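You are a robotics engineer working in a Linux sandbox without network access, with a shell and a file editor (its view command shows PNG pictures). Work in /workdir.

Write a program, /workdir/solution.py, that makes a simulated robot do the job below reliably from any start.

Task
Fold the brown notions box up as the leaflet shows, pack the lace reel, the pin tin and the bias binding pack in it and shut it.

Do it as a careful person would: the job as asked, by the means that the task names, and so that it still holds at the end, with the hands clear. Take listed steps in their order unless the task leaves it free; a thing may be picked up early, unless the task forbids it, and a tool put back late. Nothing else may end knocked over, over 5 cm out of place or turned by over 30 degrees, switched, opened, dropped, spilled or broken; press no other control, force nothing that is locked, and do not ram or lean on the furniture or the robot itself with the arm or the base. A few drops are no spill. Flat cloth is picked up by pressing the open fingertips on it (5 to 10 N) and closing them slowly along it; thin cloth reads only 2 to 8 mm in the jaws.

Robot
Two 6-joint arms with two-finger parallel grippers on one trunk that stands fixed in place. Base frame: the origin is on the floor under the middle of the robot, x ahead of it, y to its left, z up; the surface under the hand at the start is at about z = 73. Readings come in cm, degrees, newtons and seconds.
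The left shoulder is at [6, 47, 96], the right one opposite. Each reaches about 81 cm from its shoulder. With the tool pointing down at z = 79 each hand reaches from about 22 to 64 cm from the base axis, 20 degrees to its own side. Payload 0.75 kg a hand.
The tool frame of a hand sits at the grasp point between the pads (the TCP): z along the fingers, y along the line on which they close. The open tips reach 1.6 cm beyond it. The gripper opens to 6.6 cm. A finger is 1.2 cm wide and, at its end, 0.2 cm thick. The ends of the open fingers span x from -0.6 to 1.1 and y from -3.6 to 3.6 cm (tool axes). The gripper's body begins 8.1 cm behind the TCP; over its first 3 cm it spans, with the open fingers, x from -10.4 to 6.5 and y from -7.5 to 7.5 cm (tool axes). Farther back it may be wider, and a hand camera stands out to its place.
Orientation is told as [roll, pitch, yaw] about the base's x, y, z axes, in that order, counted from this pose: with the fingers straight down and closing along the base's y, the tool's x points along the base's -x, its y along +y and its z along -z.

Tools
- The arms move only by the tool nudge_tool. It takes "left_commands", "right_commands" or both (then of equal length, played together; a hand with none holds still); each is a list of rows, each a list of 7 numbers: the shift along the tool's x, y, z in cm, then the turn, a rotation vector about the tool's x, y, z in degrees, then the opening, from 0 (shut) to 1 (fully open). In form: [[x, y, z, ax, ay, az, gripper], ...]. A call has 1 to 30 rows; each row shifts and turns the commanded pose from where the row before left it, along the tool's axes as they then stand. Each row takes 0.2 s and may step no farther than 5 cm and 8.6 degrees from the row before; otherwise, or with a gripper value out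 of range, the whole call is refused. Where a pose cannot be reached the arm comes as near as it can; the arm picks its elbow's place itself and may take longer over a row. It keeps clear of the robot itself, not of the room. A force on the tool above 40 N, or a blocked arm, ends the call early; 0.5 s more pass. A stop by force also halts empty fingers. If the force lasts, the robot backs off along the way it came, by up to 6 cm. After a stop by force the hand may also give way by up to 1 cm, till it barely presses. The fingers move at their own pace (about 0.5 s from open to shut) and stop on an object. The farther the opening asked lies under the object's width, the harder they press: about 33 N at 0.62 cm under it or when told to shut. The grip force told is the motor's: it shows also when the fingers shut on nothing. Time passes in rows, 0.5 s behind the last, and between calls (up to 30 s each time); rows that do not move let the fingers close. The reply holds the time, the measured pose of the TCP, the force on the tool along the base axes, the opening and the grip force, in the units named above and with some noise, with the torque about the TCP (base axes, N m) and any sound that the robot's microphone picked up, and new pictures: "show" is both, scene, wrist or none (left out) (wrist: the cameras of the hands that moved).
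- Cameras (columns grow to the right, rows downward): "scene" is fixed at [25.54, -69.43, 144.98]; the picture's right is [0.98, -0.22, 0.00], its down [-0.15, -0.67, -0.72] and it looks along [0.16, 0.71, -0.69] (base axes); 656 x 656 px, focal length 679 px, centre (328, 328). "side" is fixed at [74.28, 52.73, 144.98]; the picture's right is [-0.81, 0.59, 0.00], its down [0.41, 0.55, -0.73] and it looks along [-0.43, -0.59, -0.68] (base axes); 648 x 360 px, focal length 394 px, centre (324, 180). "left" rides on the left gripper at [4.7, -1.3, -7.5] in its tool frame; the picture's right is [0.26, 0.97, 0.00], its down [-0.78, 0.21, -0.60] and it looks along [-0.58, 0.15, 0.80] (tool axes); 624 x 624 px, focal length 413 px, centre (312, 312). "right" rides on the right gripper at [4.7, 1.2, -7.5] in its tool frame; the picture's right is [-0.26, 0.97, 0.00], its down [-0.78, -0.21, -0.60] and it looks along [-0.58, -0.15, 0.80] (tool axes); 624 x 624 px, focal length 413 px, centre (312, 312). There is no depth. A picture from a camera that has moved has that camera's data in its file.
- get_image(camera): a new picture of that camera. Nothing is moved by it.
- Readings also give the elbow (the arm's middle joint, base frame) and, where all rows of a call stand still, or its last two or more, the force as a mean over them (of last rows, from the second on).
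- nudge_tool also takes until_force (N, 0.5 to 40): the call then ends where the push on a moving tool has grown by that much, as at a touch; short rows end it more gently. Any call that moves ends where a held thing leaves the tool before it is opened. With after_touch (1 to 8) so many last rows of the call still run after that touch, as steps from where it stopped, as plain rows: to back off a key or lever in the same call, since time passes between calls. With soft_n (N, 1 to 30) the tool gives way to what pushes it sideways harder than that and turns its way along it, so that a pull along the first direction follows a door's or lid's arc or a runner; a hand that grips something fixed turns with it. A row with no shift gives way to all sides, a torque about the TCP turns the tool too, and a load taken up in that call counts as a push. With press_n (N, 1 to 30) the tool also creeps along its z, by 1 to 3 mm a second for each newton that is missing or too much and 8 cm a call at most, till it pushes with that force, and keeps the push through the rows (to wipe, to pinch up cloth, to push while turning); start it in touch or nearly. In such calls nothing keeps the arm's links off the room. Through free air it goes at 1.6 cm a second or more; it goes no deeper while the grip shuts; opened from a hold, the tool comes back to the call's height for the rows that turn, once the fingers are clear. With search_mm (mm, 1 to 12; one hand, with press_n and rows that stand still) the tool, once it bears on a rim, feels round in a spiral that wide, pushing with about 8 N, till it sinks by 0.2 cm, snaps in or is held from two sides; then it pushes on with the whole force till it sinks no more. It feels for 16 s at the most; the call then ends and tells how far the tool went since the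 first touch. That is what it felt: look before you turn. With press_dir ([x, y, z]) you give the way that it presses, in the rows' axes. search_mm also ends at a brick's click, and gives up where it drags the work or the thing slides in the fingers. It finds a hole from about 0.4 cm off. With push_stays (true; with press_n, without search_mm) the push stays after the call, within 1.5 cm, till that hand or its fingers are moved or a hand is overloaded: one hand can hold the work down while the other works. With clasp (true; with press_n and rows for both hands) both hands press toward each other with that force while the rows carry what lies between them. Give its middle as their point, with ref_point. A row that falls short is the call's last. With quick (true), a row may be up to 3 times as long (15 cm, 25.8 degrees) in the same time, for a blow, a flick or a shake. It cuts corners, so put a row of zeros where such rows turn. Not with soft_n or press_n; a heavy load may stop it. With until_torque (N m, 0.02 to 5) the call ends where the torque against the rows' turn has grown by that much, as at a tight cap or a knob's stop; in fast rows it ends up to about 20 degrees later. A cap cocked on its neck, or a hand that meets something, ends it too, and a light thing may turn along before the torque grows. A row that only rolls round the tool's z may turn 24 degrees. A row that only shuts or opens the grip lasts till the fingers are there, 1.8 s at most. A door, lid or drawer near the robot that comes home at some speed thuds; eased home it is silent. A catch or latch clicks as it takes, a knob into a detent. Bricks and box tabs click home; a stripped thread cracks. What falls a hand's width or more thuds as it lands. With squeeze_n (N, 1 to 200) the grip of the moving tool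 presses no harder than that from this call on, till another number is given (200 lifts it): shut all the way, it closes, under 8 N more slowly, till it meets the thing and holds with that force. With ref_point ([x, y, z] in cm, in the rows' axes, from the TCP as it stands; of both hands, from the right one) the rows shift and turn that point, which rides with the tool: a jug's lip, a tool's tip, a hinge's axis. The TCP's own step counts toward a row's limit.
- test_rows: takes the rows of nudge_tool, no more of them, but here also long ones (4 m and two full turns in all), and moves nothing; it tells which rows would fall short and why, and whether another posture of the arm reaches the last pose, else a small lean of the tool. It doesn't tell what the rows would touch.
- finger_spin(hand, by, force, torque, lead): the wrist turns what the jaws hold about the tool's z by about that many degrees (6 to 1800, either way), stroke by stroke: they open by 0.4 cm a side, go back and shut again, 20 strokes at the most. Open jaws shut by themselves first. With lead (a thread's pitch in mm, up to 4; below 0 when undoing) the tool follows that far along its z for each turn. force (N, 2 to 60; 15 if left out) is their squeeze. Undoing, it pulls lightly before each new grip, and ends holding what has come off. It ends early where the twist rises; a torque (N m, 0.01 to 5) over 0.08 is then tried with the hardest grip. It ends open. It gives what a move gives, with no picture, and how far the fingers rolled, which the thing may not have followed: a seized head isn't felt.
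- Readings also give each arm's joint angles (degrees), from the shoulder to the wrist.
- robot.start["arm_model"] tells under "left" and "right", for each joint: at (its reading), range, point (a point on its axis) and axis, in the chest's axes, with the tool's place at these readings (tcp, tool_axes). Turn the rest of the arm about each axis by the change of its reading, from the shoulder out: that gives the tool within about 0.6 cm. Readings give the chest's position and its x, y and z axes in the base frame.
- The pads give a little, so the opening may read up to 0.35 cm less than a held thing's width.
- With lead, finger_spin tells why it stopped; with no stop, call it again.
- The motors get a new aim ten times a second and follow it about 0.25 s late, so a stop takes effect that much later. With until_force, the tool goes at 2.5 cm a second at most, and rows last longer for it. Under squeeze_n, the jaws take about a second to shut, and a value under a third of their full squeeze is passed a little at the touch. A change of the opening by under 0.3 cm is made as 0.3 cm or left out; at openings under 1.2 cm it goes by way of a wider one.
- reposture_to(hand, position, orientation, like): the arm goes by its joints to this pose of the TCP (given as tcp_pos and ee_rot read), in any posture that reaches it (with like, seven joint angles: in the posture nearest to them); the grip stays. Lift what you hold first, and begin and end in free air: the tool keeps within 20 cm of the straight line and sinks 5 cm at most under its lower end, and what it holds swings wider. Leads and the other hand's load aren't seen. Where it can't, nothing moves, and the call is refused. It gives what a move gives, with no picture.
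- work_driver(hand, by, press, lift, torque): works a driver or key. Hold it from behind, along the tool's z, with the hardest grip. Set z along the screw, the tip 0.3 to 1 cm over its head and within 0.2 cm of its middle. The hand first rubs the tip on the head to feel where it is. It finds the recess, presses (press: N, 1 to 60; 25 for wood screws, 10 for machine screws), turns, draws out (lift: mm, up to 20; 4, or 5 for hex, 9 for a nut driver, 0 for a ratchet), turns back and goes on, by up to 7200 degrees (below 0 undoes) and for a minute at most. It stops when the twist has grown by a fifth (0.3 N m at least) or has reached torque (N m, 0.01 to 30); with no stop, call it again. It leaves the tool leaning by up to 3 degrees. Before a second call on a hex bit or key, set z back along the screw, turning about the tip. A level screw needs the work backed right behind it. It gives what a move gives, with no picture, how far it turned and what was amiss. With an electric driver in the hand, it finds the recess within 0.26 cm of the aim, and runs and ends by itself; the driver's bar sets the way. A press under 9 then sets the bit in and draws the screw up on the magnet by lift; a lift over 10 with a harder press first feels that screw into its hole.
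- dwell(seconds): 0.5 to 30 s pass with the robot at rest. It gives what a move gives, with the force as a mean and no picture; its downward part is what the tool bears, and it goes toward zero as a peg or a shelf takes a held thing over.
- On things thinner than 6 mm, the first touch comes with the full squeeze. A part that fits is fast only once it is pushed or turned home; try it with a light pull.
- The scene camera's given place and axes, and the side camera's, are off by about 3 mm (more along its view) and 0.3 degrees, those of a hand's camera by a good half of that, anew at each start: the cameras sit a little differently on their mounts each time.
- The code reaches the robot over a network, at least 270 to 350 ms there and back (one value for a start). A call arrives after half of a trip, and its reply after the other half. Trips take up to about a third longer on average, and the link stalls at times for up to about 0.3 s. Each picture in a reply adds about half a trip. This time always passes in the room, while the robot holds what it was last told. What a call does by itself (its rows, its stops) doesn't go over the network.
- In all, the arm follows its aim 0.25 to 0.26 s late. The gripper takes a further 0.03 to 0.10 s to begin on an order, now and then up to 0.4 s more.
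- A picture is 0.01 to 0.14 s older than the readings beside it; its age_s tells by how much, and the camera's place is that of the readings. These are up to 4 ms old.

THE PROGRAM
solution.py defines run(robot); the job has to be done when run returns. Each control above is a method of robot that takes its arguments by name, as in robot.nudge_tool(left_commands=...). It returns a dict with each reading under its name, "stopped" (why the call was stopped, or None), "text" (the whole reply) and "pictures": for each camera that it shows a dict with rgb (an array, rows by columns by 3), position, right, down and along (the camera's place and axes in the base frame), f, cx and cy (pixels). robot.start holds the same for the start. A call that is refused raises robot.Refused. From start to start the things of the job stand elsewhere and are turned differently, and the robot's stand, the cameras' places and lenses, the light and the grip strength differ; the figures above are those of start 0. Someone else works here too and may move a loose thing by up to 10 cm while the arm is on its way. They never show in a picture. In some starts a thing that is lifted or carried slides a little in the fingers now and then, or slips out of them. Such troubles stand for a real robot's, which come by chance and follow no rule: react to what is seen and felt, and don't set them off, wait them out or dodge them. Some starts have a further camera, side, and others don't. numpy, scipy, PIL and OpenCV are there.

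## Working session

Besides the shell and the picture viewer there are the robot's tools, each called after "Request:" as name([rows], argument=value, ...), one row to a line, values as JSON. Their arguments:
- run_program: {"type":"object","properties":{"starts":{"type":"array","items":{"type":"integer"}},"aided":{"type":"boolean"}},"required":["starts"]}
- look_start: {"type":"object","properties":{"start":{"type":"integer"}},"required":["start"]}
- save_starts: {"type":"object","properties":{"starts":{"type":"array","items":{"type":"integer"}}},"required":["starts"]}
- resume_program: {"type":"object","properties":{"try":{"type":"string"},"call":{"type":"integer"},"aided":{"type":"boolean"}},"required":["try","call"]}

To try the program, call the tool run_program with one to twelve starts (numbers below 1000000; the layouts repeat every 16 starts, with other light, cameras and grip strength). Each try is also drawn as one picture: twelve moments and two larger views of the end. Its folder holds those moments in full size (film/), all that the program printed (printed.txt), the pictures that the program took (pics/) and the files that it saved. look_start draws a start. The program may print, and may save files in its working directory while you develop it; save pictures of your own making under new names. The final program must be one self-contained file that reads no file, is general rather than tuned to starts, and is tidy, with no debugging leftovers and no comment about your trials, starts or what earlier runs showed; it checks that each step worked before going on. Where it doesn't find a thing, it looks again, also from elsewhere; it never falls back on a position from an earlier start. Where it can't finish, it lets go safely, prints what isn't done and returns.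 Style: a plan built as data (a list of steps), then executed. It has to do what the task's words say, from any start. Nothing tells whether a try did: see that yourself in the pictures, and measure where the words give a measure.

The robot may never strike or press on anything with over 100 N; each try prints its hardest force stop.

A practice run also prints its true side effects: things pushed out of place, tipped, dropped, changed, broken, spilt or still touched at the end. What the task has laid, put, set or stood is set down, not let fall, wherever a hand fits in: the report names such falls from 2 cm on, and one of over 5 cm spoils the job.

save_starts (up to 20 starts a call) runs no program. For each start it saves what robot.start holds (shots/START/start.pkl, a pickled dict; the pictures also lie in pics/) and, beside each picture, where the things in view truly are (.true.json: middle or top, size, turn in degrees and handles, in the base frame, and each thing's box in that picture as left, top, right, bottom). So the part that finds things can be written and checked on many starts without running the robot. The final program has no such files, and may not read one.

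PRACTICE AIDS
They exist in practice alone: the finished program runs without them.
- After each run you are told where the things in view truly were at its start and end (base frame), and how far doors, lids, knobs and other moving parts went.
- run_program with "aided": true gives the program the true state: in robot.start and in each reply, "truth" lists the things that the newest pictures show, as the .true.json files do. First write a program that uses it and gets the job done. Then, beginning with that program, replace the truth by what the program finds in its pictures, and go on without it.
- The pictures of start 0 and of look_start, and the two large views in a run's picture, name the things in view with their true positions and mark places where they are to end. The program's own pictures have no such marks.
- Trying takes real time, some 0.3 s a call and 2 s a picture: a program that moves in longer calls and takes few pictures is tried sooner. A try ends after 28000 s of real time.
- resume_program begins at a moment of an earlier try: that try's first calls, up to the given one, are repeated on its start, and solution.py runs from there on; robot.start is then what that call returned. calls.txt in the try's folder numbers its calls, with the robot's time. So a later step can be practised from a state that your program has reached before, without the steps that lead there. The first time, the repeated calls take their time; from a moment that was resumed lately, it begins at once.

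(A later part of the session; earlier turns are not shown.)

```bash
cd /workdir; cat dev/base.py dev/kin.py dev/mot.py dev/h1.py dev/box.py
```

```text
import numpy as np, cv2, pickle, json
from scipy.spatial.transform import Rotation as Rot
np.set_printoptions(precision=2, suppress=True, linewidth=200)
R0=np.diag([-1.,1.,-1.])
def eul(e): return Rot.from_euler('xyz',e,degrees=True).as_matrix()@R0
def rv(v): return Rot.from_rotvec(v,degrees=True).as_matrix()
def logr(R): return Rot.from_matrix(R).as_rotvec(degrees=True)
def unit(v):
    v=np.asarray(v,float); return v/np.linalg.norm(v)
def frame(z,y):
    z=unit(z); y=np.asarray(y,float); y=unit(y-z*(y@z)); return np.column_stack([np.cross(y,z),y,z])
class Bot:
    def __init__(s,robot,cmd=None):
        s.r=robot; s.last=robot.start; s.n=0
        s.cmd={h:s.pose(h) for h in('left','right')} if cmd is None else cmd
        s.g={h:min(1,s.last[h+'_width']/6.6) for h in('left','right')}
        s.rd=dict(robot.start)
    def pose(s,h):
        rd=getattr(s,'rd',s.last)
        return np.array(rd[h+'_tcp_pos']),eul(rd[h+'_ee_rot'])
    def take(s,r):
        s.last=r; s.rd.update(r); s.n+=1; return r
    def rows(s,h,way,step=2.5,turn=6):
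        p,R=s.cmd[h]; out=[]; g=s.g[h]
        for w in way:
            q=p if w[0] is None else np.asarray(w[0],float); Q=R if w[1] is None else w[1]
            g=g if len(w)<3 or w[2] is None else w[2]
            d=logr(R.T@Q); n=max(1,int(np.ceil(max(np.linalg.norm(q-p)/step,np.linalg.norm(d)/turn)-1e-6)))
            dp=(q-p)/n
            for i in range(n):
                out.append([*(R.T@dp),*(d/n),g]); R=R@rv(d/n)
            p=q
        return out,(p,R),g
    def go(s,left=None,right=None,step=2.5,turn=6,log=True,**kw):
        pl={h:s.rows(h,w,step,turn) for h,w in(('left',left),('right',right)) if w}
        n=max(len(v[0]) for v in pl.values())
        for h,v in pl.items(): v[0].extend([[0,0,0,0,0,0,v[2]]]*(n-len(v[0])))
        for i in range(0,n,30):
            r=s.take(s.r.nudge_tool(**{h+'_commands':[[float(x) for x in row] for row in v[0][i:i+30]] for h,v in pl.items()},**kw))
            if r['stopped']: break
        for h,v in pl.items():
            s.cmd[h]=v[1]; s.g[h]=v[2]
            if log: s.tell(h)
        if r['stopped']: print('  STOP',r['stopped'])
        return r
    def tell(s,h):
        p,R=s.pose(h); c,C=s.cmd[h]
        print(f"#{s.n} t={s.rd['time_s']:.1f} {h[0]} p={p} e={p-c} er={logr(R@C.T)} F={np.array(s.rd[h+'_ft_force'])} w={s.rd[h+'_width']}")
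    def pic(s,cam):
        r=s.take(s.r.get_image(camera=cam)); return r['pictures'][cam]
    def truth(s):
        t=s.last.get('truth'); 
        if t is None: return {}
        if isinstance(t,dict): t=t.get('things',t)
        return {x['name'].replace('brown notions box','').strip() or 'box':x for x in t}
SHORT={'left side':'LS','right side':'RS','left front ear':'LF','right front ear':'RF','left back ear':'LB','right back ear':'RB','front wall':'FW','wall top':'WT','inner wall':'IW','back wall':'BW','lid':'LID','left lid wing':'LW','right lid wing':'RW','lid flap':'FL'}
def show(b,cam='scene',tag=''):
    b.pic(cam); t=b.truth(); x=t.get('box',{})
    print('  ',tag,f'[{b.n}]',x.get('centre'),x.get('yaw'),x.get('tilt'),' '.join(f"{v}={t[k]['now']:.0f}" for k,v in SHORT.items() if k in t and abs(t[k]['now'])>.6))
    return t
def rep(b,h,p,R):
    e=Rot.from_matrix(R@R0).as_euler('xyz',degrees=True)
    b.take(b.r.reposture_to(hand=h,position=[float(x) for x in p],orientation=[float(x) for x in e])); b.cmd[h]=(np.array(p,float),R)
import numpy as np
from base import eul,logr  #X
SIDE={'left':1,'right':-1}
def Ry(a):
    c,s=np.cos(np.radians(a)),np.sin(np.radians(a)); return np.array([[c,0,s],[0,1,0],[-s,0,c]])
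def Rz(a):
    c,s=np.cos(np.radians(a)),np.sin(np.radians(a)); return np.array([[c,-s,0],[s,c,0],[0,0,1]])
def Rx(a):
    c,s=np.cos(np.radians(a)),np.sin(np.radians(a)); return np.array([[1,0,0],[0,c,-s],[0,s,c]])
TOOL=19.97
def shoulder(h): return np.array([6.,47.*SIDE[h],96.])
def chain(h,q):
    S=shoulder(h); A=Rz(q[0]); B=A@Ry(q[1]); E=S+B@[5.955,0,30]; C=B@Ry(q[2]); W=E+30*C[:,2]
    D=C@Rz(q[3]); F=D@Ry(q[4]); R=F@Rz(q[5])
    return W+TOOL*R[:,2],R,np.array([S,S,E,E,W,W]),np.array([A[:,2],A[:,1],A[:,1],C[:,2],D[:,1],R[:,2]])
def fk(h,q): return chain(h,q)[:2]
def jac(h,q):
    p,R,P,A=chain(h,q); return np.vstack([np.cross(A,p-P).T,A.T])
def qread(h,rd):
    q=np.array(rd[h+'_joint angles'],float)[[0,1,3,4,5,6]]; return q*[-SIDE[h],1,1,-SIDE[h],1,-SIDE[h]]
LO=np.array([-175,-104,2,-175,-105,-175.]); HI=np.array([175,70,178,175,126,175.])
def ik(h,p,R,near=None):
    w=np.asarray(p)-TOOL*R[:,2]-shoulder(h); a=np.degrees(np.arctan2(w[1],w[0])); r=np.hypot(w[0],w[1]); d=np.hypot(r,w[2]); U=np.hypot(5.955,30); o=np.degrees(np.arctan2(5.955,30))
    c=(d*d-U*U-900)/(60*U)
    if abs(c)>1: return None
    e=np.arccos(c); b=np.degrees(np.arctan2(r,w[2])-np.arctan2(30*np.sin(e),U+30*np.cos(e)))-o; e=np.degrees(e)+o
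    M=(Rz(a)@Ry(b+e)).T@R; t=np.degrees(np.arccos(np.clip(M[2,2],-1,1)))
    f=np.degrees(np.arctan2(M[1,2],M[0,2])); g=np.degrees(np.arctan2(M[2,1],-M[2,0]))
    wr=lambda x:(x+180)%360-180
    Q=[np.array([a,b,e,f,t,g]),np.array([a,b,e,wr(f+180),-t,wr(g+180)])]
    return Q[0] if near is None else min(Q,key=lambda q:np.abs(q-near).sum())
def qfuse(h,rd):
    q=qread(h,rd);p,R=fk(h,q);J=jac(h,q);J[:3]*=np.pi/180
    A=np.vstack([J[:3]/.012,J[3:]/.03,np.eye(6)/.03]);y=np.r_[(rd[h+'_tcp_pos']-p)/.012,logr(eul(rd[h+'_ee_rot'])@R.T)/.03,np.zeros(6)]
    return q+np.linalg.lstsq(A,y,rcond=None)[0]
CAL={(4,'left'):[-.9,-.23,.47,.1,-2.12,-.9],(4,'right'):[-.88,.3,-.42,.36,2.1,.16],(9,'left'):[.59,-.13,.33,-1.18,.07,1.61],(9,'right'):[1.1,.01,.17,-2.07,-1.11,2.33]}
GIVE=np.array([.87,.26,.2,.69,.33,8])
def wrench(*FP): return sum(np.r_[F,np.cross(r,F)] for F,r in FP)
def lag(h,q,s):
    p,R,P,A=chain(h,q); t=np.zeros(6)
    for k,c,m in((1,(P[1]+P[2])/2,.8),(2,(P[2]+P[4])/2,.7),(4,P[4]+R[:,2]*7,.9)):
        for j in(1,2):
            if j<=k: t[j]+=np.cross((c-P[j])/100,[0,0,-9.81*m])@A[j]
    return np.array([0,-.145*t[1],-.11*t[2],0,0,0])+s*np.array([.12,.35+.055*abs(t[1]),.3,.15,.2,.15])
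class Arm:
    frozen=False
    def __init__(a,h,rd,off):
        a.h=h; a.off=np.array(off,float); a.sync(rd); a.g=min(1,rd[h+'_width']/6.6)
    def sync(a,rd):
        a.q=qfuse(a.h,rd); a.aim=(np.array(rd[a.h+'_tcp_pos']),eul(rd[a.h+'_ee_rot'])); a.s=np.zeros(6); a.w=np.zeros(6)
    def want(a): return fk(a.h,a.q+a.off)
    def solve(a,p,R):
        q=ik(a.h,p,R,a.q+a.off)
        if q is None or (q<LO+1).any() or (q>HI-1).any() or q[2]<20: raise RuntimeError(f'unreachable {a.h} {p} {q}')
        return q-a.off
    def row(a,q,g,w):
        a.s=a.s if a.frozen else np.clip(a.s+(q-a.q)/.12,-1,1); a.q=q; a.g=g; a.w=w
        p,R=fk(a.h,q+lag(a.h,q,a.s)-GIVE*(jac(a.h,q).T@w)/100); P,Q=a.aim; a.aim=(p,R)
        return [float(x) for x in(*(Q.T@(p-P)),*logr(Q.T@R),g)]
class Rob:
    def __init__(s,robot,st,box=None):
        s.r=robot; s.rd=dict(robot.start); s.last=robot.start; s.n=0; s.box=box
        s.arm={h:Arm(h,s.rd,CAL[st,h]) for h in SIDE}
    def anchor(s,h,p=None,R=None):
        a=s.arm[h]; q=qfuse(h,s.rd)
        if p is not None: a.q=q; q2=a.solve(np.asarray(p,float),R); a.s=np.clip((q2-q)/.12,-1,1); q=q2
        a.q=q; p,R=fk(h,q+lag(h,q,a.s)); e=Rot.from_matrix(R@R0).as_euler('xyz',degrees=True); k=-SIDE[h]
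        s.take(s.r.reposture_to(hand=h,position=[float(x) for x in p],orientation=[float(x) for x in e],like=[float(x) for x in(k*q[0],q[1],0,q[2],k*q[3],q[4],k*q[5])])); a.aim=(p,R)
    take=Bot.take; pic=Bot.pic; truth=Bot.truth
    def true(s,h): return fk(h,qfuse(h,s.rd)+s.arm[h].off)
    def go(s,left=None,right=None,step=2.5,turn=5,log=True,joint=False,**kw):
        W={h:w for h,w in(('left',left),('right',right)) if w}; rows={h:[] for h in W}
        for i in range(max(map(len,W.values()))):
            seg={}; n=1
            for h,w in W.items():
                a=s.arm[h]; p,R=a.want(); x=w[min(i,len(w)-1)]
                p2=p if x[0] is None else np.asarray(x[0],float); R2=R if x[1] is None else x[1]; g=a.g if len(x)<3 or x[2] is None else min(1,x[2]/6.6)
                d=logr(R.T@R2); seg[h]=(p,R,p2,d,g,a.q,a.solve(p2,R2) if joint else None,a.w,np.asarray(x[3],float) if len(x)>3 else np.zeros(6))
                n=max(n,np.linalg.norm((seg[h][8]-a.w)[:3])/5)
                n=max(n,np.linalg.norm(p2-p)/step,np.linalg.norm(d)/turn)
                if joint: n=max(n,np.abs(seg[h][6]-a.q).max()/turn*1.2)
            n=int(np.ceil(n-1e-6))
            for k in range(1,n+1):
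                for h,(p,R,p2,d,g,q1,q2,w1,w2) in seg.items():
                    a=s.arm[h]; rows[h].append(a.row(q1+(q2-q1)*k/n if joint else a.solve(p+(p2-p)*k/n,R@rv(d*k/n)),g,w1+(w2-w1)*k/n))
        for i in range(0,len(next(iter(rows.values()))),30):
            r=s.take(s.r.nudge_tool(**{h+'_commands':v[i:i+30] for h,v in rows.items()},**kw))
            extra=[l for l in r['text'].split('\n') if not l.startswith(('stops so','left_','right_','time_s','chest','left joints','right joints'))]
            if extra: print('   TXT',extra)
            if r['stopped']:
                for h in W: s.arm[h].sync(s.rd)
                break
        if log:
            for h in W: s.tell(h)
        return r
    def tell(s,h):
        p,R=s.true(h); c,C=s.arm[h].want()
        print(f"#{s.n} t={s.rd['time_s']:.0f} {h[0]} e={(p-c).round(2)} er={logr(R@C.T).round(1)} F={np.array(s.rd[h+'_ft_force']).round(0)} w={s.rd[h+'_width']} g={s.rd[h+'_gripper_force']}")
    def B(s,u,v,z): return Rz(s.box[2])@[u,v,0]+[s.box[0],s.box[1],73+z]
    def look(s,cam,tag=''):
        t=show(s,cam,tag)
        M={'box':(0,0),'front wall':(0,-9.3),'back wall':(0,9.3),'lid':(0,18.1),'inner wall':(0,-14.75)}
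        if 'box' in t:
            ax=[np.array(t[k]['axis'][:2])*sg for k,sg in(('front wall',-1),('back wall',1)) if k in t]
            y=t['box']['yaw']
            if ax: v=np.mean(ax,0); y=(y+np.degrees(np.arctan2(v[1],v[0])))/2
            s.box=np.array([*t['box']['centre'][:2],y])
        return t
def lean(h,p,t,roll=0):
    d=unit(np.r_[(np.asarray(p)-shoulder(h))[:2],0]); z=d*np.sin(np.radians(t))+[0,0,-np.cos(np.radians(t))]
    return frame(z,np.cross([0,0,1],d))@Rz(roll)
def tip(p,R,w=0,sg=0): return (np.asarray(p)-R@[0,sg*w/2,1.6],R,w)
def cs(a): return np.cos(np.radians(a)),np.sin(np.radians(a))
UP=np.array([0,0,1.])
def hinge_tool(e,phi,lam,sg): return rv(np.cross(e,UP)*phi)@frame(-UP,sg*e)@Ry(lam)
def push(F,R): return wrench((np.asarray(F,float),R@[0,0,1.6]))
TABLE=73.
# name: parent, hinge point (u,v), outward direction, length
PANELS={'LS':('F',(-8.65,0),(-1,0),4.8),'RS':('F',(8.65,0),(1,0),4.8),
 'LF':('LS',(-8.65,-6.57),(0,-1),6.),'RF':('RS',(8.65,-6.57),(0,-1),6.),'LB':('LS',(-8.65,6.57),(0,1),5.4),'RB':('RS',(8.65,6.57),(0,1),5.4),
 'FW':('F',(0,-6.9),(0,-1),4.8),'WT':('FW',(0,-11.7),(0,-1),.71),'IW':('WT',(0,-12.41),(0,-1),4.7),
 'BW':('F',(0,6.9),(0,1),4.8),'LID':('BW',(0,11.7),(0,1),12.8),'LW':('LID',(-8.2,19.3),(-1,0),4.),'RW':('LID',(8.2,19.3),(1,0),4.),'FL':('LID',(0,24.5),(0,1),3.9)}
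class Box:
    def __init__(s,pose,ang=None): s.pose=np.array(pose,float); s.ang={k:0. for k in PANELS}|(ang or {})
    def but(s,**ang): return Box(s.pose,s.ang|ang)
    def T(s,k):
        if k=='F': return Rz(s.pose[2]),np.array([*s.pose[:2],TABLE+.15])
        par,o,e,_=PANELS[k]; R,p=s.T(par); o=np.array([*o,0.]); Q=rv(np.cross([*e,0],UP)*s.ang[k]); return R@Q,p+R@(o-Q@o)
    def pt(s,k,u,v,z=0): R,p=s.T(k); return p+R@[u,v,z]
    def hinge(s,k):
        par,o,e,_=PANELS[k]; R,p=s.T(par); return p+R@[*o,0],R@[*e,0],R[:,2]
```

```bash
cd /workdir; cat dev/ops.py; cat dev/e22.py; cat dev/e23.py
```

```text
DBG=0; IN=.4; PN=20; SQ=12; NS=2; FA=6
HOME={h:np.array([30,33*SIDE[h],97.]) for h in SIDE}
def ok(h,ways,far=59.2):
    for w in ways:
        if np.linalg.norm(w[0]-TOOL*w[1][:,2]-shoulder(h))>far: return False
        q=ik(h,w[0],w[1])
        if q is None or (q<LO+3).any() or (q>HI-3).any(): return False
    return True
def corner(R,down): d=R[:,0]@down; return .6*np.clip(d/.05,-1,1)
def at(p,R,w=0,f=0,F=None,g=None,down=-UP,xc=None):
    r=R@[corner(R,down) if xc is None else xc,f*w/2,1.6]
    return (p-r,R,w if g is None else g,np.zeros(6) if F is None else wrench((np.asarray(F,float),r)))
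class Ex(Rob):
    def __init__(s,robot,st,pose,ang=None,hands=SIDE):
        Rob.__init__(s,robot,st,np.array(pose,float)); s.b=Box(pose,ang)
        for h in hands: s.anchor(h)
    def see(s,cam='scene',tag=''):
        t=s.look(cam,tag); s.b.pose=np.array(s.box,float)
        for k,v in SHORT.items():
            if k in t: s.b.ang[v]=t[k]['now']
    def peek(s,cam,tag=''): show(s,cam,tag)
    def travel(s,h,w,z=85):
        a=s.arm[h]; p,R=a.want(); q=np.array(w[0]); q[2]=max(q[2],z)
        if p[2]<z-.5: s.go(**{h:[(np.r_[p[:2],z],R)]},step=3,log=0)
        s.go(**{h:[(q,w[1],w[2])]},joint=True,step=4,turn=7,log=0,squeeze_n=200)
        if q[2]>w[0][2]+.01: s.go(**{h:[w[:3]]},log=0)
    def home(s,h): s.travel(h,(HOME[h],lean(h,HOME[h],0),6.6))
    def hold(s,h,p,F=16,lam=None):
        for l in range(20,55,5) if lam is None else [lam]:
            R=lean(h,p,l)
            if ok(h,[at(p,R),at(p+11*UP,R)],58): break
        s.travel(h,at(p+3*UP,R)); s.go(**{h:[at(p+UP,R),at(p,R),at(p,R,F=F*UP)]},step=1)
    def unhold(s,h):
        p,R=s.arm[h].want(); s.go(**{h:[(p,R),(p+3*UP,R)]},log=0)
    def pick_lean(s,h,k,t,phis,rs=(0,6)):
        O,e,n=s.b.hinge(k); ax=np.cross(e,n); O=O+t*ax
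        sg=1 if (frame(-UP,e)[:,0]@(shoulder(h)-O))>0 else -1
        for lam in range(0,45,5):
            for l in(-lam,lam):
                W=[(O+r*(rv(ax*max(phi,0))@n)+(3*e if phi<=0 else 0),hinge_tool(e,phi,l,sg)) for phi in phis for r in rs]
                if ok(h,W,58): print('  lean',k,h,l,sg); return l,sg
        raise RuntimeError('no lean '+k)
    def pinch(s,h,k,t,lam,sg,th0=0,th1=42,L=None,W=6.6):
        O,e,n=s.b.hinge(k); O=O+t*np.cross(e,n)+.15*n; L=L or PANELS[k][3]; A=s.arm[h]; G=lambda *W,**kw:s.go(**{h:list(W)},log=0,**kw)
        def P(phi,w,x,z,f,g=None,F=0):
            R=hinge_tool(e,phi,lam,sg); return at(O+x*e+z*UP,R,w,f*sg,g=g,F=F*e,down=-UP if phi<0 else hinge_tool(e,phi,0,sg)[:,2])
        def tips():
            p,R=s.true(h); w=s.rd[h+'_width']; return np.array([((x:=p+R@[corner(R,-UP),f*sg*w/2,1.6]-O)@e,x[2]) for f in(-1,1)])
        def say(tag): print('  ',tag,tips().round(2).tolist(),s.rd[h+'_ft_force'],s.rd[h+'_width'],s.rd[h+'_gripper_force'])
        def press(F,*W,**kw): G(*W,press_n=F,press_dir=[float(x) for x in W[len(W)//2][1].T@-UP],push_stays=True,**kw)
        X=L*cs(th0)[0]
        if th0==0:
            s.travel(h,P(1,W,X+.45-W,1.5,-1)); G(P(1,W,X+.45-W,.3,-1),step=.6); A.frozen=True
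            press(5,*[P(1,W,X+.45-W,.3,-1)]*5); z0=tips()[0,1]; say('inner')
            f=-4.5; press(3,*[P(f,W,X+.45,.1,1)]*6); say('touch'); z1=tips()[1,1]
            press(3,*[P(f,W-.4,X-.2,.1,1)]*4); say('slid')
            for i in range(5):
                (_,zi),(_,zo)=tips(); d=np.degrees((zi-z0-max(0,zo-z1-.04))/W)
                if i and zi<z0+.01 and zo<z1+.07: break
                f+=d+(.15 if zi>z0 else 0); press(16,*[P(f,W-.4,X-.1,.1,1)]*5); say('level')
            x,z=X-IN-(W-.6),.1-(W-.6)*cs(f)[1]
            press(PN,*[P(f,W-.6,x,z,-1,W-1.1,FA)]*4,squeeze_n=SQ); say('squeezed')
        else:
            f=max(-1,np.degrees((L*cs(th0)[1]-1.1)/W)); x,z=X+.45-W,.3
            s.travel(h,P(f,W,x,2.5,-1)); G(P(f,W,x,z,-1),step=.6); A.frozen=True
            press(15,*[P(f,W,x,z,-1)]*6); press(15,*[P(f,W-.6,x,z,-1,W-1.2,FA)]*4,squeeze_n=SQ); say('squeezed')
        w=s.rd[h+'_width']+.1; a=w-X; wd=lambda th:np.hypot(a+L*cs(th)[0],L*cs(th)[1])-.1
        ch=lambda th:f+np.degrees(np.arctan2(L*cs(th)[1],a+L*cs(th)[0])-np.arctan2(L*cs(th0)[1],w))
        for ts in np.split(np.linspace(th0,th1,17)[1:],NS):
            press(PN,*[P(ch(th),wd(th),x,z+.2*cs(ch(th))[1],-1,wd(ts[-1])-.6,FA) for th in ts]); say('roll'); s.peek(h)
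        w=s.rd[h+'_width']; f=ch(th1); A.frozen=False
        G(P(f,w,x,z+.2,-1,w-.5),*[P(f,w+.5,x,z+.2,-1)]*2,P(f,w+.5,x,z+1.5,-1),P(f,6.6,-1,z+2.5,-1),P(0,6.6,-1,5.5,-1)); s.anchor(h); s.see(h,'pinched')
    def grab(s,h,k,t,lam,sg,th0,deep=3,L=None,O=None):
        H,e,n=s.b.hinge(k); e=unit(e*[1,1,0]); n=UP; O=(H if O is None else O)+t*np.cross(e,n); L=L or PANELS[k][3]; R=hinge_tool(e,0,lam,sg)
        E=lambda th:(L*cs(th)[0]+.15*cs(th)[1],L*cs(th)[1]-.15*cs(th)[0])
        d=min(deep,E(th0)[1]-.3)
        def P(th,w=None,g=None):
            x,z=E(th); ww=d/np.tan(np.radians(th))+.3/cs(th)[1]; ww=min(ww,x+.2)
            return at(O+e*(x-ww/2)+n*(z-d),R,g=w if w is not None else ww-.3 if ww>1.6 else 0)
        G=lambda *W,**kw:s.go(**{h:list(W)},**kw); p=P(th0,6.6)
        s.travel(h,(p[0]+(d+1)*UP,*p[1:]),z=min(85,p[0][2]+d+1) if np.linalg.norm(s.arm[h].want()[0]-p[0])<8 else 85)
        G(p,log=0); G(*[P(th) for th in np.linspace(th0,90,9)],P(90),P(90),squeeze_n=30)
        return O,e,L-d
    def roll(s,h,O,e,r,lam,sg,phi,g=0,**kw):
        def P(f): R=hinge_tool(e,f,lam,sg); z=hinge_tool(e,f,0,sg)[:,2]; return at(O-r*z,R,g=g,down=z)
        s.go(**{h:[P(f) for f in phi]},**kw)
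    def letgo(s,h,up=4):
        p,R=s.arm[h].want(); s.go(**{h:[(p,R,2),(p,R,3),(p,R,4.5),(p,R,6),(p,R,6.6),(p+up*UP,R,6.6)]},log=0)
    def wall(s,h,k,t,top=50):
        lam,sg=s.pick_lean(h,k,t,(-3,20,35,top))
        s.pinch(h,k,t,lam,sg); assert s.b.ang[k]>5
        s.pinch(h,k,t,lam,sg,s.b.ang[k],66)
        O,e,r=s.grab(h,k,t,lam,sg,s.b.ang[k],2.4); s.peek(h,'grab2')
        s.roll(h,O,e,r,lam,sg,np.linspace(0,top,6),squeeze_n=200); s.peek(h,'over')
        s.roll(h,O,e,r,lam,sg,np.linspace(top,0,6),log=0); s.letgo(h); s.see(h,'done')
    def drag(s,h,goal):
        for i in range(3):
            d=np.r_[goal[:2]-s.b.pose[:2],0]; a=goal[2]-s.b.pose[2]
            if np.linalg.norm(d)<.7 and abs(a)<2.5: break
            p=s.b.pt('F',0,0,.15); R=lean(h,p,15); Q=Rz(a)@R; F=12*UP
            s.travel(h,at(p+2*UP,R,6.6),z=78); u=-.5*12*unit(d)
            s.go(**{h:[at(p+UP,R,6.6),at(p,R,6.6),at(p,R,6.6,F=F),at(p,R,6.6,F=F+u),at(p+d,Q,6.6,F=F+u),at(p+d,Q,6.6,F=F),at(p+d,Q,6.6),at(p+d+3*UP,Q,6.6)]},step=1,log=0); s.see(h,'drag')
    def ear(s,h,k,top=152):
        side=PANELS[k][0]; su=PANELS[side][2][0]; ev=PANELS[k][2][1]
        def P(f,g=0,z=0,th=86):
            R,_=s.b.but(**{side:90 if su>0 else 86,k:f}).T(k); p=s.b.but(**{side:th,k:f}).pt(k,su*(8.65+2.7),ev*(6.57+4.3))
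            return at(p+z*UP,frame(-su*R[:,0],sg*R[:,2]),g=g,xc=0)
        best=None
        for sg in(1,-1):
            Q=[ik(h,*P(f)[:2]) for f in range(0,top+1,8)]
            if any(q is None for q in Q): raise RuntimeError('ear far')
            Q=np.array(Q)
            if np.abs(np.diff(Q[:,5])).max()<90 and np.abs(Q[:,5]).max()<170:
                sc=P(0)[1][:,0]@s.b.hinge(k)[1]
                if best is None or sc>best[0]: best=(sc,sg)
        sg=best[1]; print('  ear',k,best); G=lambda *W,**kw:s.go(**{h:list(W)},**kw)
        s.travel(h,P(0,4.5,4),z=83); G(P(0,4.5),*[P(0)]*4,step=1.5,log=0); s.peek(h,'held')
        G(*[P(f) for f in np.linspace(0,top,20)],turn=8.1); s.peek(h,'turned')
        G(*[P(f,th=85) for f in np.linspace(top,92,9)],*[P(92,2.5,th=85)]*3,P(92,2.5,4,th=85),turn=8,log=0); s.see(h,'done')
    def move(s,h,p,yaw,q,yaw2=None,w=4):
        def RR(p,y):
            d=np.r_[cs(y),0]; sg=1 if frame(-UP,d)[:,0]@(shoulder(h)-p)>0 else -1
            for lam in range(0,-50,-5):
                R=frame(-UP,sg*d)@Ry(lam)
                if ok(h,[at(p,R),at(p+9*UP,R)],58): return R
        R=RR(p,yaw); R2=RR(q,yaw if yaw2 is None else yaw2); G=lambda *W,**kw:s.go(**{h:list(W)},**kw)
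        s.travel(h,at(p+3*UP,R,g=6.6)); G(at(p,R,g=6.6),step=1); G(*[at(p,R)]*7,at(p+7*UP,R),squeeze_n=10)
        G(at(q+7*UP,R2),at(q+UP,R2),at(q,R2),at(q,R2),*[at(q,R2,g=w+1)]*3,at(q+7*UP,R2,g=w+1)); s.peek(h)
    def front(s,h):
        lam,sg=s.pick_lean(h,'IW',0,(-3,20,42,56))
        s.pinch(h,'IW',0,lam,sg,th1=46); assert s.b.ang['IW']>3
        s.pinch(h,'IW',0,lam,sg,s.b.ang['IW'],66); O=s.b.pt('WT',0,-12.1)
        rel=s.b.ang['IW']+s.b.ang['WT']
        O,e,r=s.grab(h,'IW',0,lam,sg,rel,2.,L=5,O=O); s.peek(h,'grab2')
        s.roll(h,O,e,r,lam,sg,np.linspace(0,54,6),squeeze_n=200); s.peek(h,'over')
        def P(f,rel):
            b=s.b.but(FW=f,WT=rel/2,IW=rel/2); z=hinge_tool(e,f+rel-90,0,sg)[:,2]
            return at(b.pt('IW',0,-12.1-r),hinge_tool(e,f+rel-90,lam2,sg),g=0,down=z)
        for lam2 in(0,-5,5,-10,10,-15,15,-20,20,-25,25,-30,30):
            if ok(h,[P(90,50)],58.5): break
        print('  lam2',lam2); G=lambda *W,**kw:s.go(**{h:list(W)},**kw)
        G(P(5,125),P(15,105),P(30,85),P(45,70),P(60,60),step=1); s.peek(h,'carry')
        G(P(75,54),P(90,50),step=1); s.peek(h,'carry')
        G(P(75,58),P(60,68),P(50,75),step=1,log=0); s.letgo(h); s.see(h,'done')
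    def tuck(s,h):
        O,e,n=s.b.hinge('FW'); sg=1 if (frame(-UP,-e)[:,0]@(shoulder(h)-O))>0 else -1
        def T(f,tilt,w=6.6,out=0,back=0,g=None,hT=3.7):
            R=hinge_tool(-e,-tilt,0,sg); p=s.b.but(FW=f).pt('FW',0,-6.9-hT,-.15-out)
            return at(p-back*R[:,2],R,w,-sg,g=g,xc=0)
        def P(f,rel,wt=5,r=3.3,g=None):
            b=s.b.but(FW=f,WT=wt,IW=rel-wt); d=b.pt('IW',0,-12.41-r,-.15)-b.pt('FW',0,-6.9-3.7,-.15)
            tilt=min(0,-np.degrees(np.arctan2(d[2],-d@e))); R=hinge_tool(-e,-tilt,0,sg)
            return T(f,tilt,d@R[:,1]*sg,g=g,hT=3.7+min(0,d[2]))
        f=s.b.ang['FW']; G=lambda *W,**kw:s.go(**{h:list(W)},**kw)
        s.travel(h,T(f,-25,out=1.5,back=7),z=86); G(T(f,-25,out=1.5),T(60,-30),T(75,-42),T(86,-52),step=1); s.peek(h,'t1')
        G(T(86,-52,5.6),T(86,-52,4.6),P(86,75),P(86,90),P(86,100),step=.7,squeeze_n=200); s.peek(h,'t2')
        G(P(86,115),P(87,130,10),step=.7); s.peek(h,'t3')
        G(P(88,140,20),P(88,150,30),P(89,160,45),step=.5); s.peek(h,'t4')
        G(*[P(90,180,90,r=2.4,g=0)]*6,step=.7); s.peek(h,'t5')
        p,R=s.arm[h].want(); G(*[(p,R,3)]*3,(p+5*UP,R,3),log=0); s.see(h,'done')
    def shift(s,d):
        W={}
        for h in SIDE:
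            p,R=s.arm[h].want(); r=R@[corner(R,-UP),0,1.6]; u=-.5*14*unit(d); F=lambda f:wrench((f,r))
            W[h]=[(p,R,0,F(14*UP)),(p,R,0,F(14*UP+u)),(p+d,R,0,F(14*UP+u)),(p+d,R,0,F(16*UP))]
        s.go(**W,step=.7); s.see('right','shifted')
    def regain(s,h,F):
        a=s.arm[h]; p,R=a.want(); s.anchor(h,p+1.5*UP,R)
    def crush(s,h,k,t,F=14,r=4.2):
        O,e,n=s.b.hinge(k); O=O+t*np.cross(e,n); lam,sg=s.pick_lean(h,k,t,(-1,0,1)); R=hinge_tool(e,0,lam,sg)
        def P(th,out=0,F=0,z=0):
            c,sn=cs(th); N=e*sn-n*c; return at(O+r*(e*c+n*sn)+N*(.15+out)+z*UP,R,F=F*N)
        G=lambda *W,**kw:s.go(**{h:list(W)},**kw); th=s.b.ang[k]
        s.travel(h,P(th,1.3,z=3),z=83); G(P(th,1.3),*[P(f,.3,3) for f in(90,105,120,135)],step=1,log=0)
        G(*[P(142,.1,4)]*8,press_n=F,press_dir=[float(x) for x in R.T@(-.8*UP-.6*e)]); s.peek(h,'crush')
        G(*[P(f,1,0) for f in(135,120,105,90,80)],P(75,2),P(75,2,z=3),step=1,log=0); s.anchor(h); s.see(h,'done')
def tuck(s,h):
    O,e,n=s.b.hinge('FW'); sg=1 if (frame(-UP,-e)[:,0]@(shoulder(h)-O))>0 else -1; HT=3.5
    def T(f,tilt,w=6.6,out=0,back=0,g=None,hT=HT,F=0,D=0):
        R=hinge_tool(-e,-tilt,0,sg); p=s.b.but(FW=f).pt('FW',0,-6.9-hT,-.15-out)
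        return at(p-back*R[:,2],R,w,-sg,g=g,xc=0,F=F*e+D*UP)
    def P(f,rel,wt=3,r=3.9,g=None,F=5,D=0):
        b=s.b.but(FW=f,WT=wt,IW=rel-wt); d=b.pt('IW',0,-12.41-r,-.15)-b.pt('FW',0,-6.9-HT,-.15)
        tilt=min(0,-np.degrees(np.arctan2(d[2],-d@e))); R=hinge_tool(-e,-tilt,0,sg)
        return T(f,tilt,d@R[:,1]*sg,g=g,F=F,D=D,hT=HT+min(0,d[2]))
    f=s.b.ang['FW']; G=lambda *W,**kw:s.go(**{h:list(W)},**kw)
    s.travel(h,T(f,-25,out=1.2,back=7,hT=4.4),z=86); G(T(f,-25,out=1.2,hT=4.4),T(60,-25,hT=4,F=2),T(75,-28,F=4),T(89,-32,F=6),step=1); s.peek(h)
    G(T(89,-45,F=6)); s.peek(h)
    G(T(89,-45,5.8,F=6),P(89,72),step=.7,squeeze_n=200); s.peek(h)
    for rel,wt,D in((90,8,4),(105,12,8),(120,15,10),(135,20,10),(150,35,8),(165,60,6)):
        G(P(89,rel,wt,F=4,D=D),step=.4,turn=3); s.peek(h,str(rel))
    G(*[P(90,180,90,r=3.7,g=0,F=4,D=4)]*5,step=.7); s.peek(h,'t5')
    p,R=s.arm[h].want(); G(*[(p,R,3)]*3,(p+5*UP,R,3),log=0); s.see(h,'done')
def run(robot):
    b=Ex(robot,9,[38.9,-18.3,-1],dict(LS=80,RS=80,LF=80,RF=80,FW=43,IW=70),['right'])
    tuck(b,'right'); b.home('right'); b.see()
def run(robot):
    h='right'; s=Rob(robot,9,np.array([39.1,-18.2,-1])); p,R=s.true(h); print(p,R,s.rd[h+'_ft_force'])
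    def N(rows,**kw):
        r=s.take(robot.nudge_tool(right_commands=[[float(x) for x in r] for r in rows],**kw)); print(s.true(h)[0],s.rd[h+'_ft_force'],s.rd[h+'_width'],s.rd[h+'_gripper_force'],[l for l in r['text'].split('\n') if not l.startswith(('stops so','left_','right_','time_s','chest','left joints','right joints'))]); show(s,h)
    N([[0]*7]*10,press_n=15,push_stays=True)
    N([[0]*7]*10,press_n=24,push_stays=True)
    N([[0]*7]*8,press_n=15,push_stays=True,squeeze_n=12)
    N([[0]*7]*8,squeeze_n=200)
    N([[0,0,0,0,0,0,.4]]*5)
```

View /workdir/tmp/leaf.png

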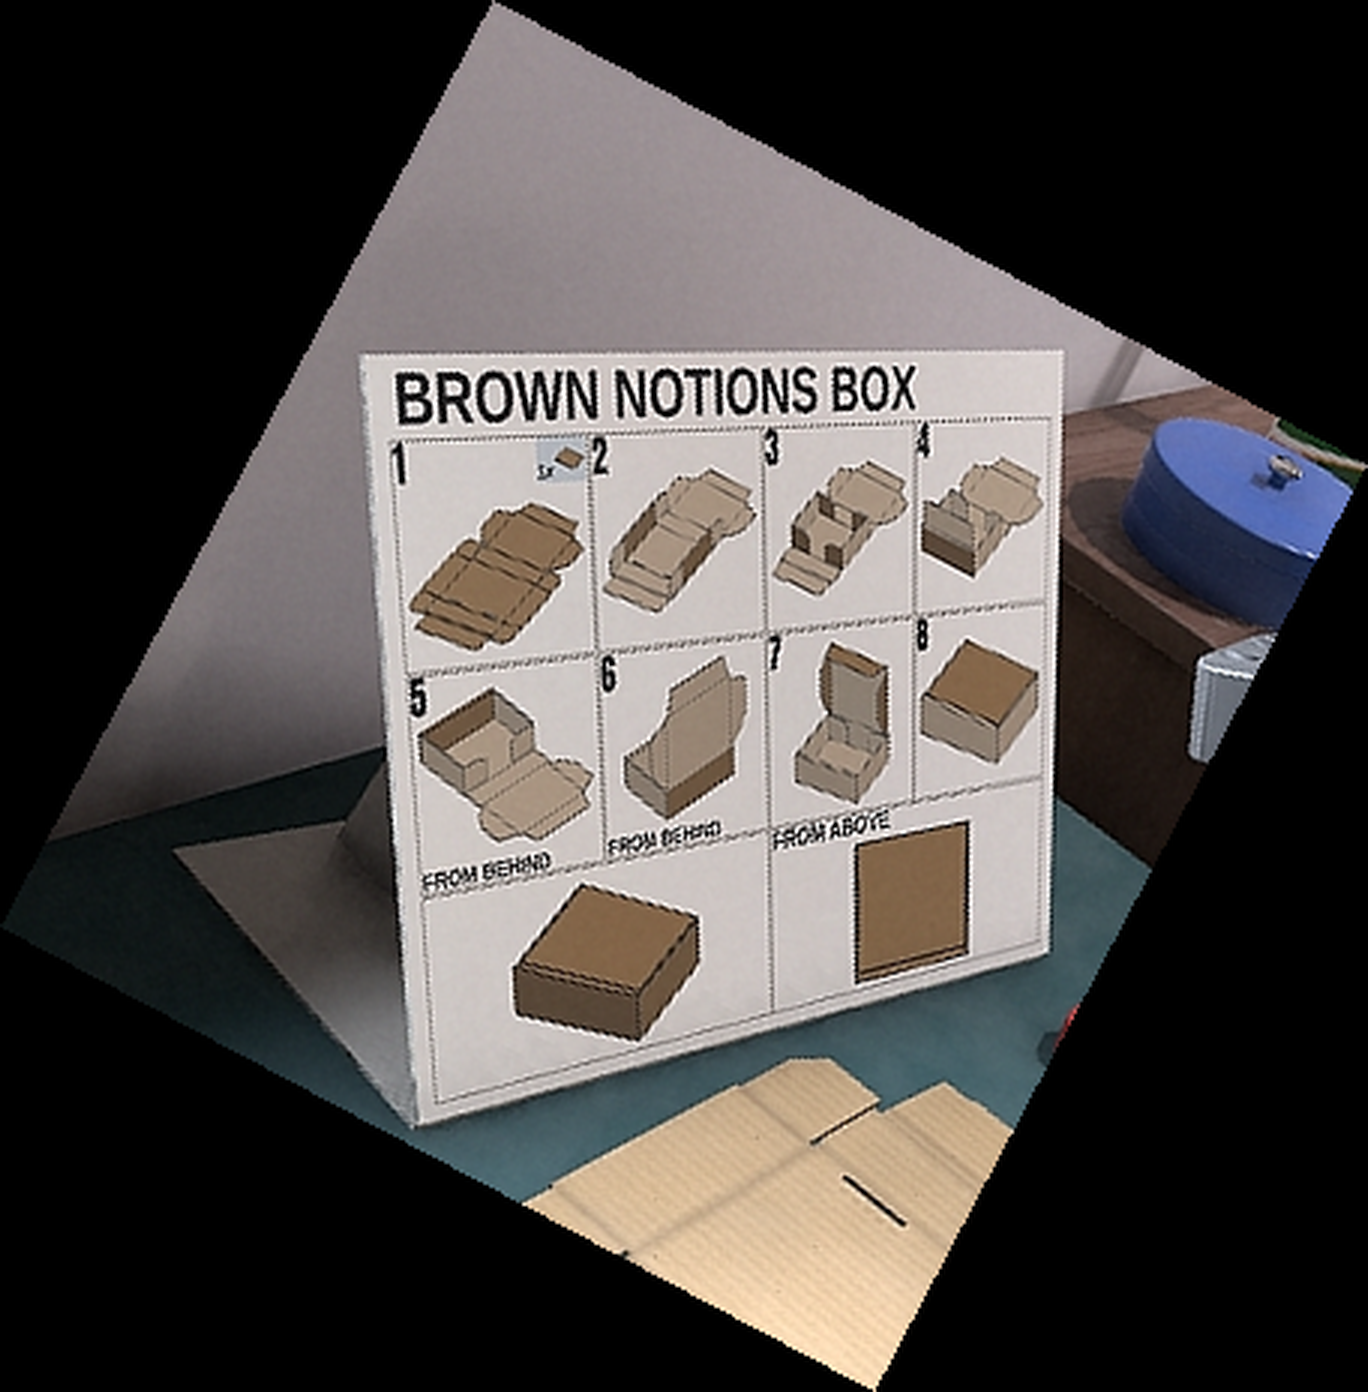

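```bash
cd /workdir; cat runs/051_start9/printed.txt | cut -c1-220; ls runs/051_start9 runs/051_start9/pics; cat sheet.py; cat mk.sh
```

```text
#5 t=329 r e=[-0.09  0.22 -0.02] er=[-0.1 -0.3  0.7] F=[ 0. -4.  5.] w=6.6 g=0.4
    [6] [38.9, -18.3, 73.2] -1.0 1 LS=78 RS=78 LF=91 RF=91 FW=91 WT=1 IW=70
#7 t=331 r e=[-0.09  0.25 -0.05] er=[-0.3 -0.4  0.6] F=[ 2. -4.  4.] w=6.6 g=0.2
    [8] [38.9, -18.3, 73.2] -1.0 0 LS=78 RS=78 LF=94 RF=94 FW=91 WT=1 IW=70
#9 t=333 r e=[-0.13  0.24  0.03] er=[0.2 0.2 0.1] F=[ 1. -4. -6.] w=5.15 g=1.1
    [10] [38.9, -18.3, 73.3] -1.0 1 LS=78 LF=93 RF=93 FW=91 WT=1 IW=70 BW=1
#11 t=335 r e=[-0.23  0.15 -0.12] er=[ 0.2  0.3 -0.1] F=[ 2. -2. -4.] w=4.68 g=0.8
   90 [12] [38.9, -18.3, 73.1] -1.0 0 LS=78 RS=78 LF=94 RF=94 FW=91 WT=3 IW=86
#13 t=338 r e=[-0.2   0.07  0.33] er=[0.2 0.1 0.4] F=[-10. -10.  22.] w=4.24 g=0.0
   105 [14] [38.9, -18.3, 73.1] -1.0 0 LS=80 RS=80 LF=94 RF=94 FW=91 WT=7 IW=91
#15 t=340 r e=[-0.2   0.1  -0.18] er=[0.1 0.1 0.2] F=[-5. -6. 11.] w=3.77 g=0.8
   120 [16] [38.9, -18.3, 73.1] -1.0 0 LS=82 RS=82 LF=91 RF=91 FW=91 WT=12 IW=108
#17 t=342 r e=[-0.19  0.18  0.12] er=[0.  0.4 0.5] F=[-5. -6. 20.] w=3.43 g=9.9
   135 [18] [39.0, -18.3, 73.1] -1.0 0 LS=84 RS=84 LF=91 RF=91 FW=91 WT=16 IW=114
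#19 t=345 r e=[-0.15  0.14  0.25] er=[ 0.  -0.1  0.5] F=[-6. -8. 21.] w=2.81 g=8.1
   150 [20] [39.0, -18.3, 73.1] -1.0 0 LS=85 RS=85 LF=91 RF=91 FW=90 WT=28 IW=117
   TXT ['stopped in row 2 (right hand): the held thing left the tool; the commanded pose is now the measured one']
#21 t=348 r e=[0. 0. 0.] er=[0. 0. 0.] F=[0. 0. 2.] w=1.92 g=5.2
   165 [22] [39.0, -18.3, 73.1] -1.0 0 LS=87 RS=87 LF=90 RF=90 FW=90 WT=40 IW=123
#23 t=350 r e=[-0.    0.08  0.17] er=[ 0.  -0.1  0.3] F=[-0. -4.  5.] w=0.81 g=28.1
   t5 [24] [39.1, -18.2, 73.2] -1.0 0 LS=88 RS=88 LF=90 RF=90 FW=91 WT=57 IW=122
   done [26] [39.4, -17.7, 73.2] 0.0 0 LS=82 LF=82 RF=82 FW=52 WT=27 IW=71 FL=1
    [29] [39.4, -17.7, 73.2] 0.0 0 LS=82 RS=83 LB=-8 RB=-7 WT=27 IW=70 FL=1
runs/051_start9:
calls.txt
film
film.png
pics
printed.txt
solution.py

runs/051_start9/pics:
223_scene.json
223_scene.png
229_right.json
229_right.png
231_right.json
231_right.png
233_right.json
233_right.png
235_right.json
235_right.png
238_right.json
238_right.png
240_right.json
240_right.png
242_right.json
242_right.png
244_right.json
244_right.png
246_right.json
246_right.png
248_right.json
248_right.png
250_right.json
250_right.png
254_scene.json
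254_scene.png
import sys,glob,cv2,numpy as np
from PIL import Image
# sheet.py run pattern cols size [from to]
run,pat,cols,sz=sys.argv[1],sys.argv[2],int(sys.argv[3]),int(sys.argv[4])
d=glob.glob(f'/workdir/runs/{int(run):03d}_*')[0] if run.isdigit() else run
fs=sorted(f for p in pat.split(',') for f in glob.glob(f'{d}/pics/*{p}*.png'))
if len(sys.argv)>5: fs=[f for f in fs if int(sys.argv[5])<=int(f.split('/')[-1].split('_')[0])<=int(sys.argv[6])]
ims=[]
for f in fs:
    a=np.array(Image.open(f).convert('RGB')); k=sz/max(a.shape[:2]); a=cv2.resize(a,None,fx=k,fy=k,interpolation=cv2.INTER_AREA)
    o=np.zeros((sz,sz,3),np.uint8); o[:a.shape[0],:a.shape[1]]=a[:sz,:sz]; cv2.putText(o,f.split('/')[-1][:-4],(3,14),0,.5,(255,255,0),1); ims.append(o)
while len(ims)%cols: ims.append(ims[0]*0)
Image.fromarray(np.vstack([np.hstack(ims[i:i+cols]) for i in range(0,len(ims),cols)])).save('/workdir/tmp/s.png')
#!/bin/bash
cd /workdir; cat dev/base.py dev/kin.py dev/mot.py dev/h1.py dev/box.py dev/ops.py "$@" | grep -v '#X$' > solution.py; python3 -c "import ast;ast.parse(open('solution.py').read())"
```

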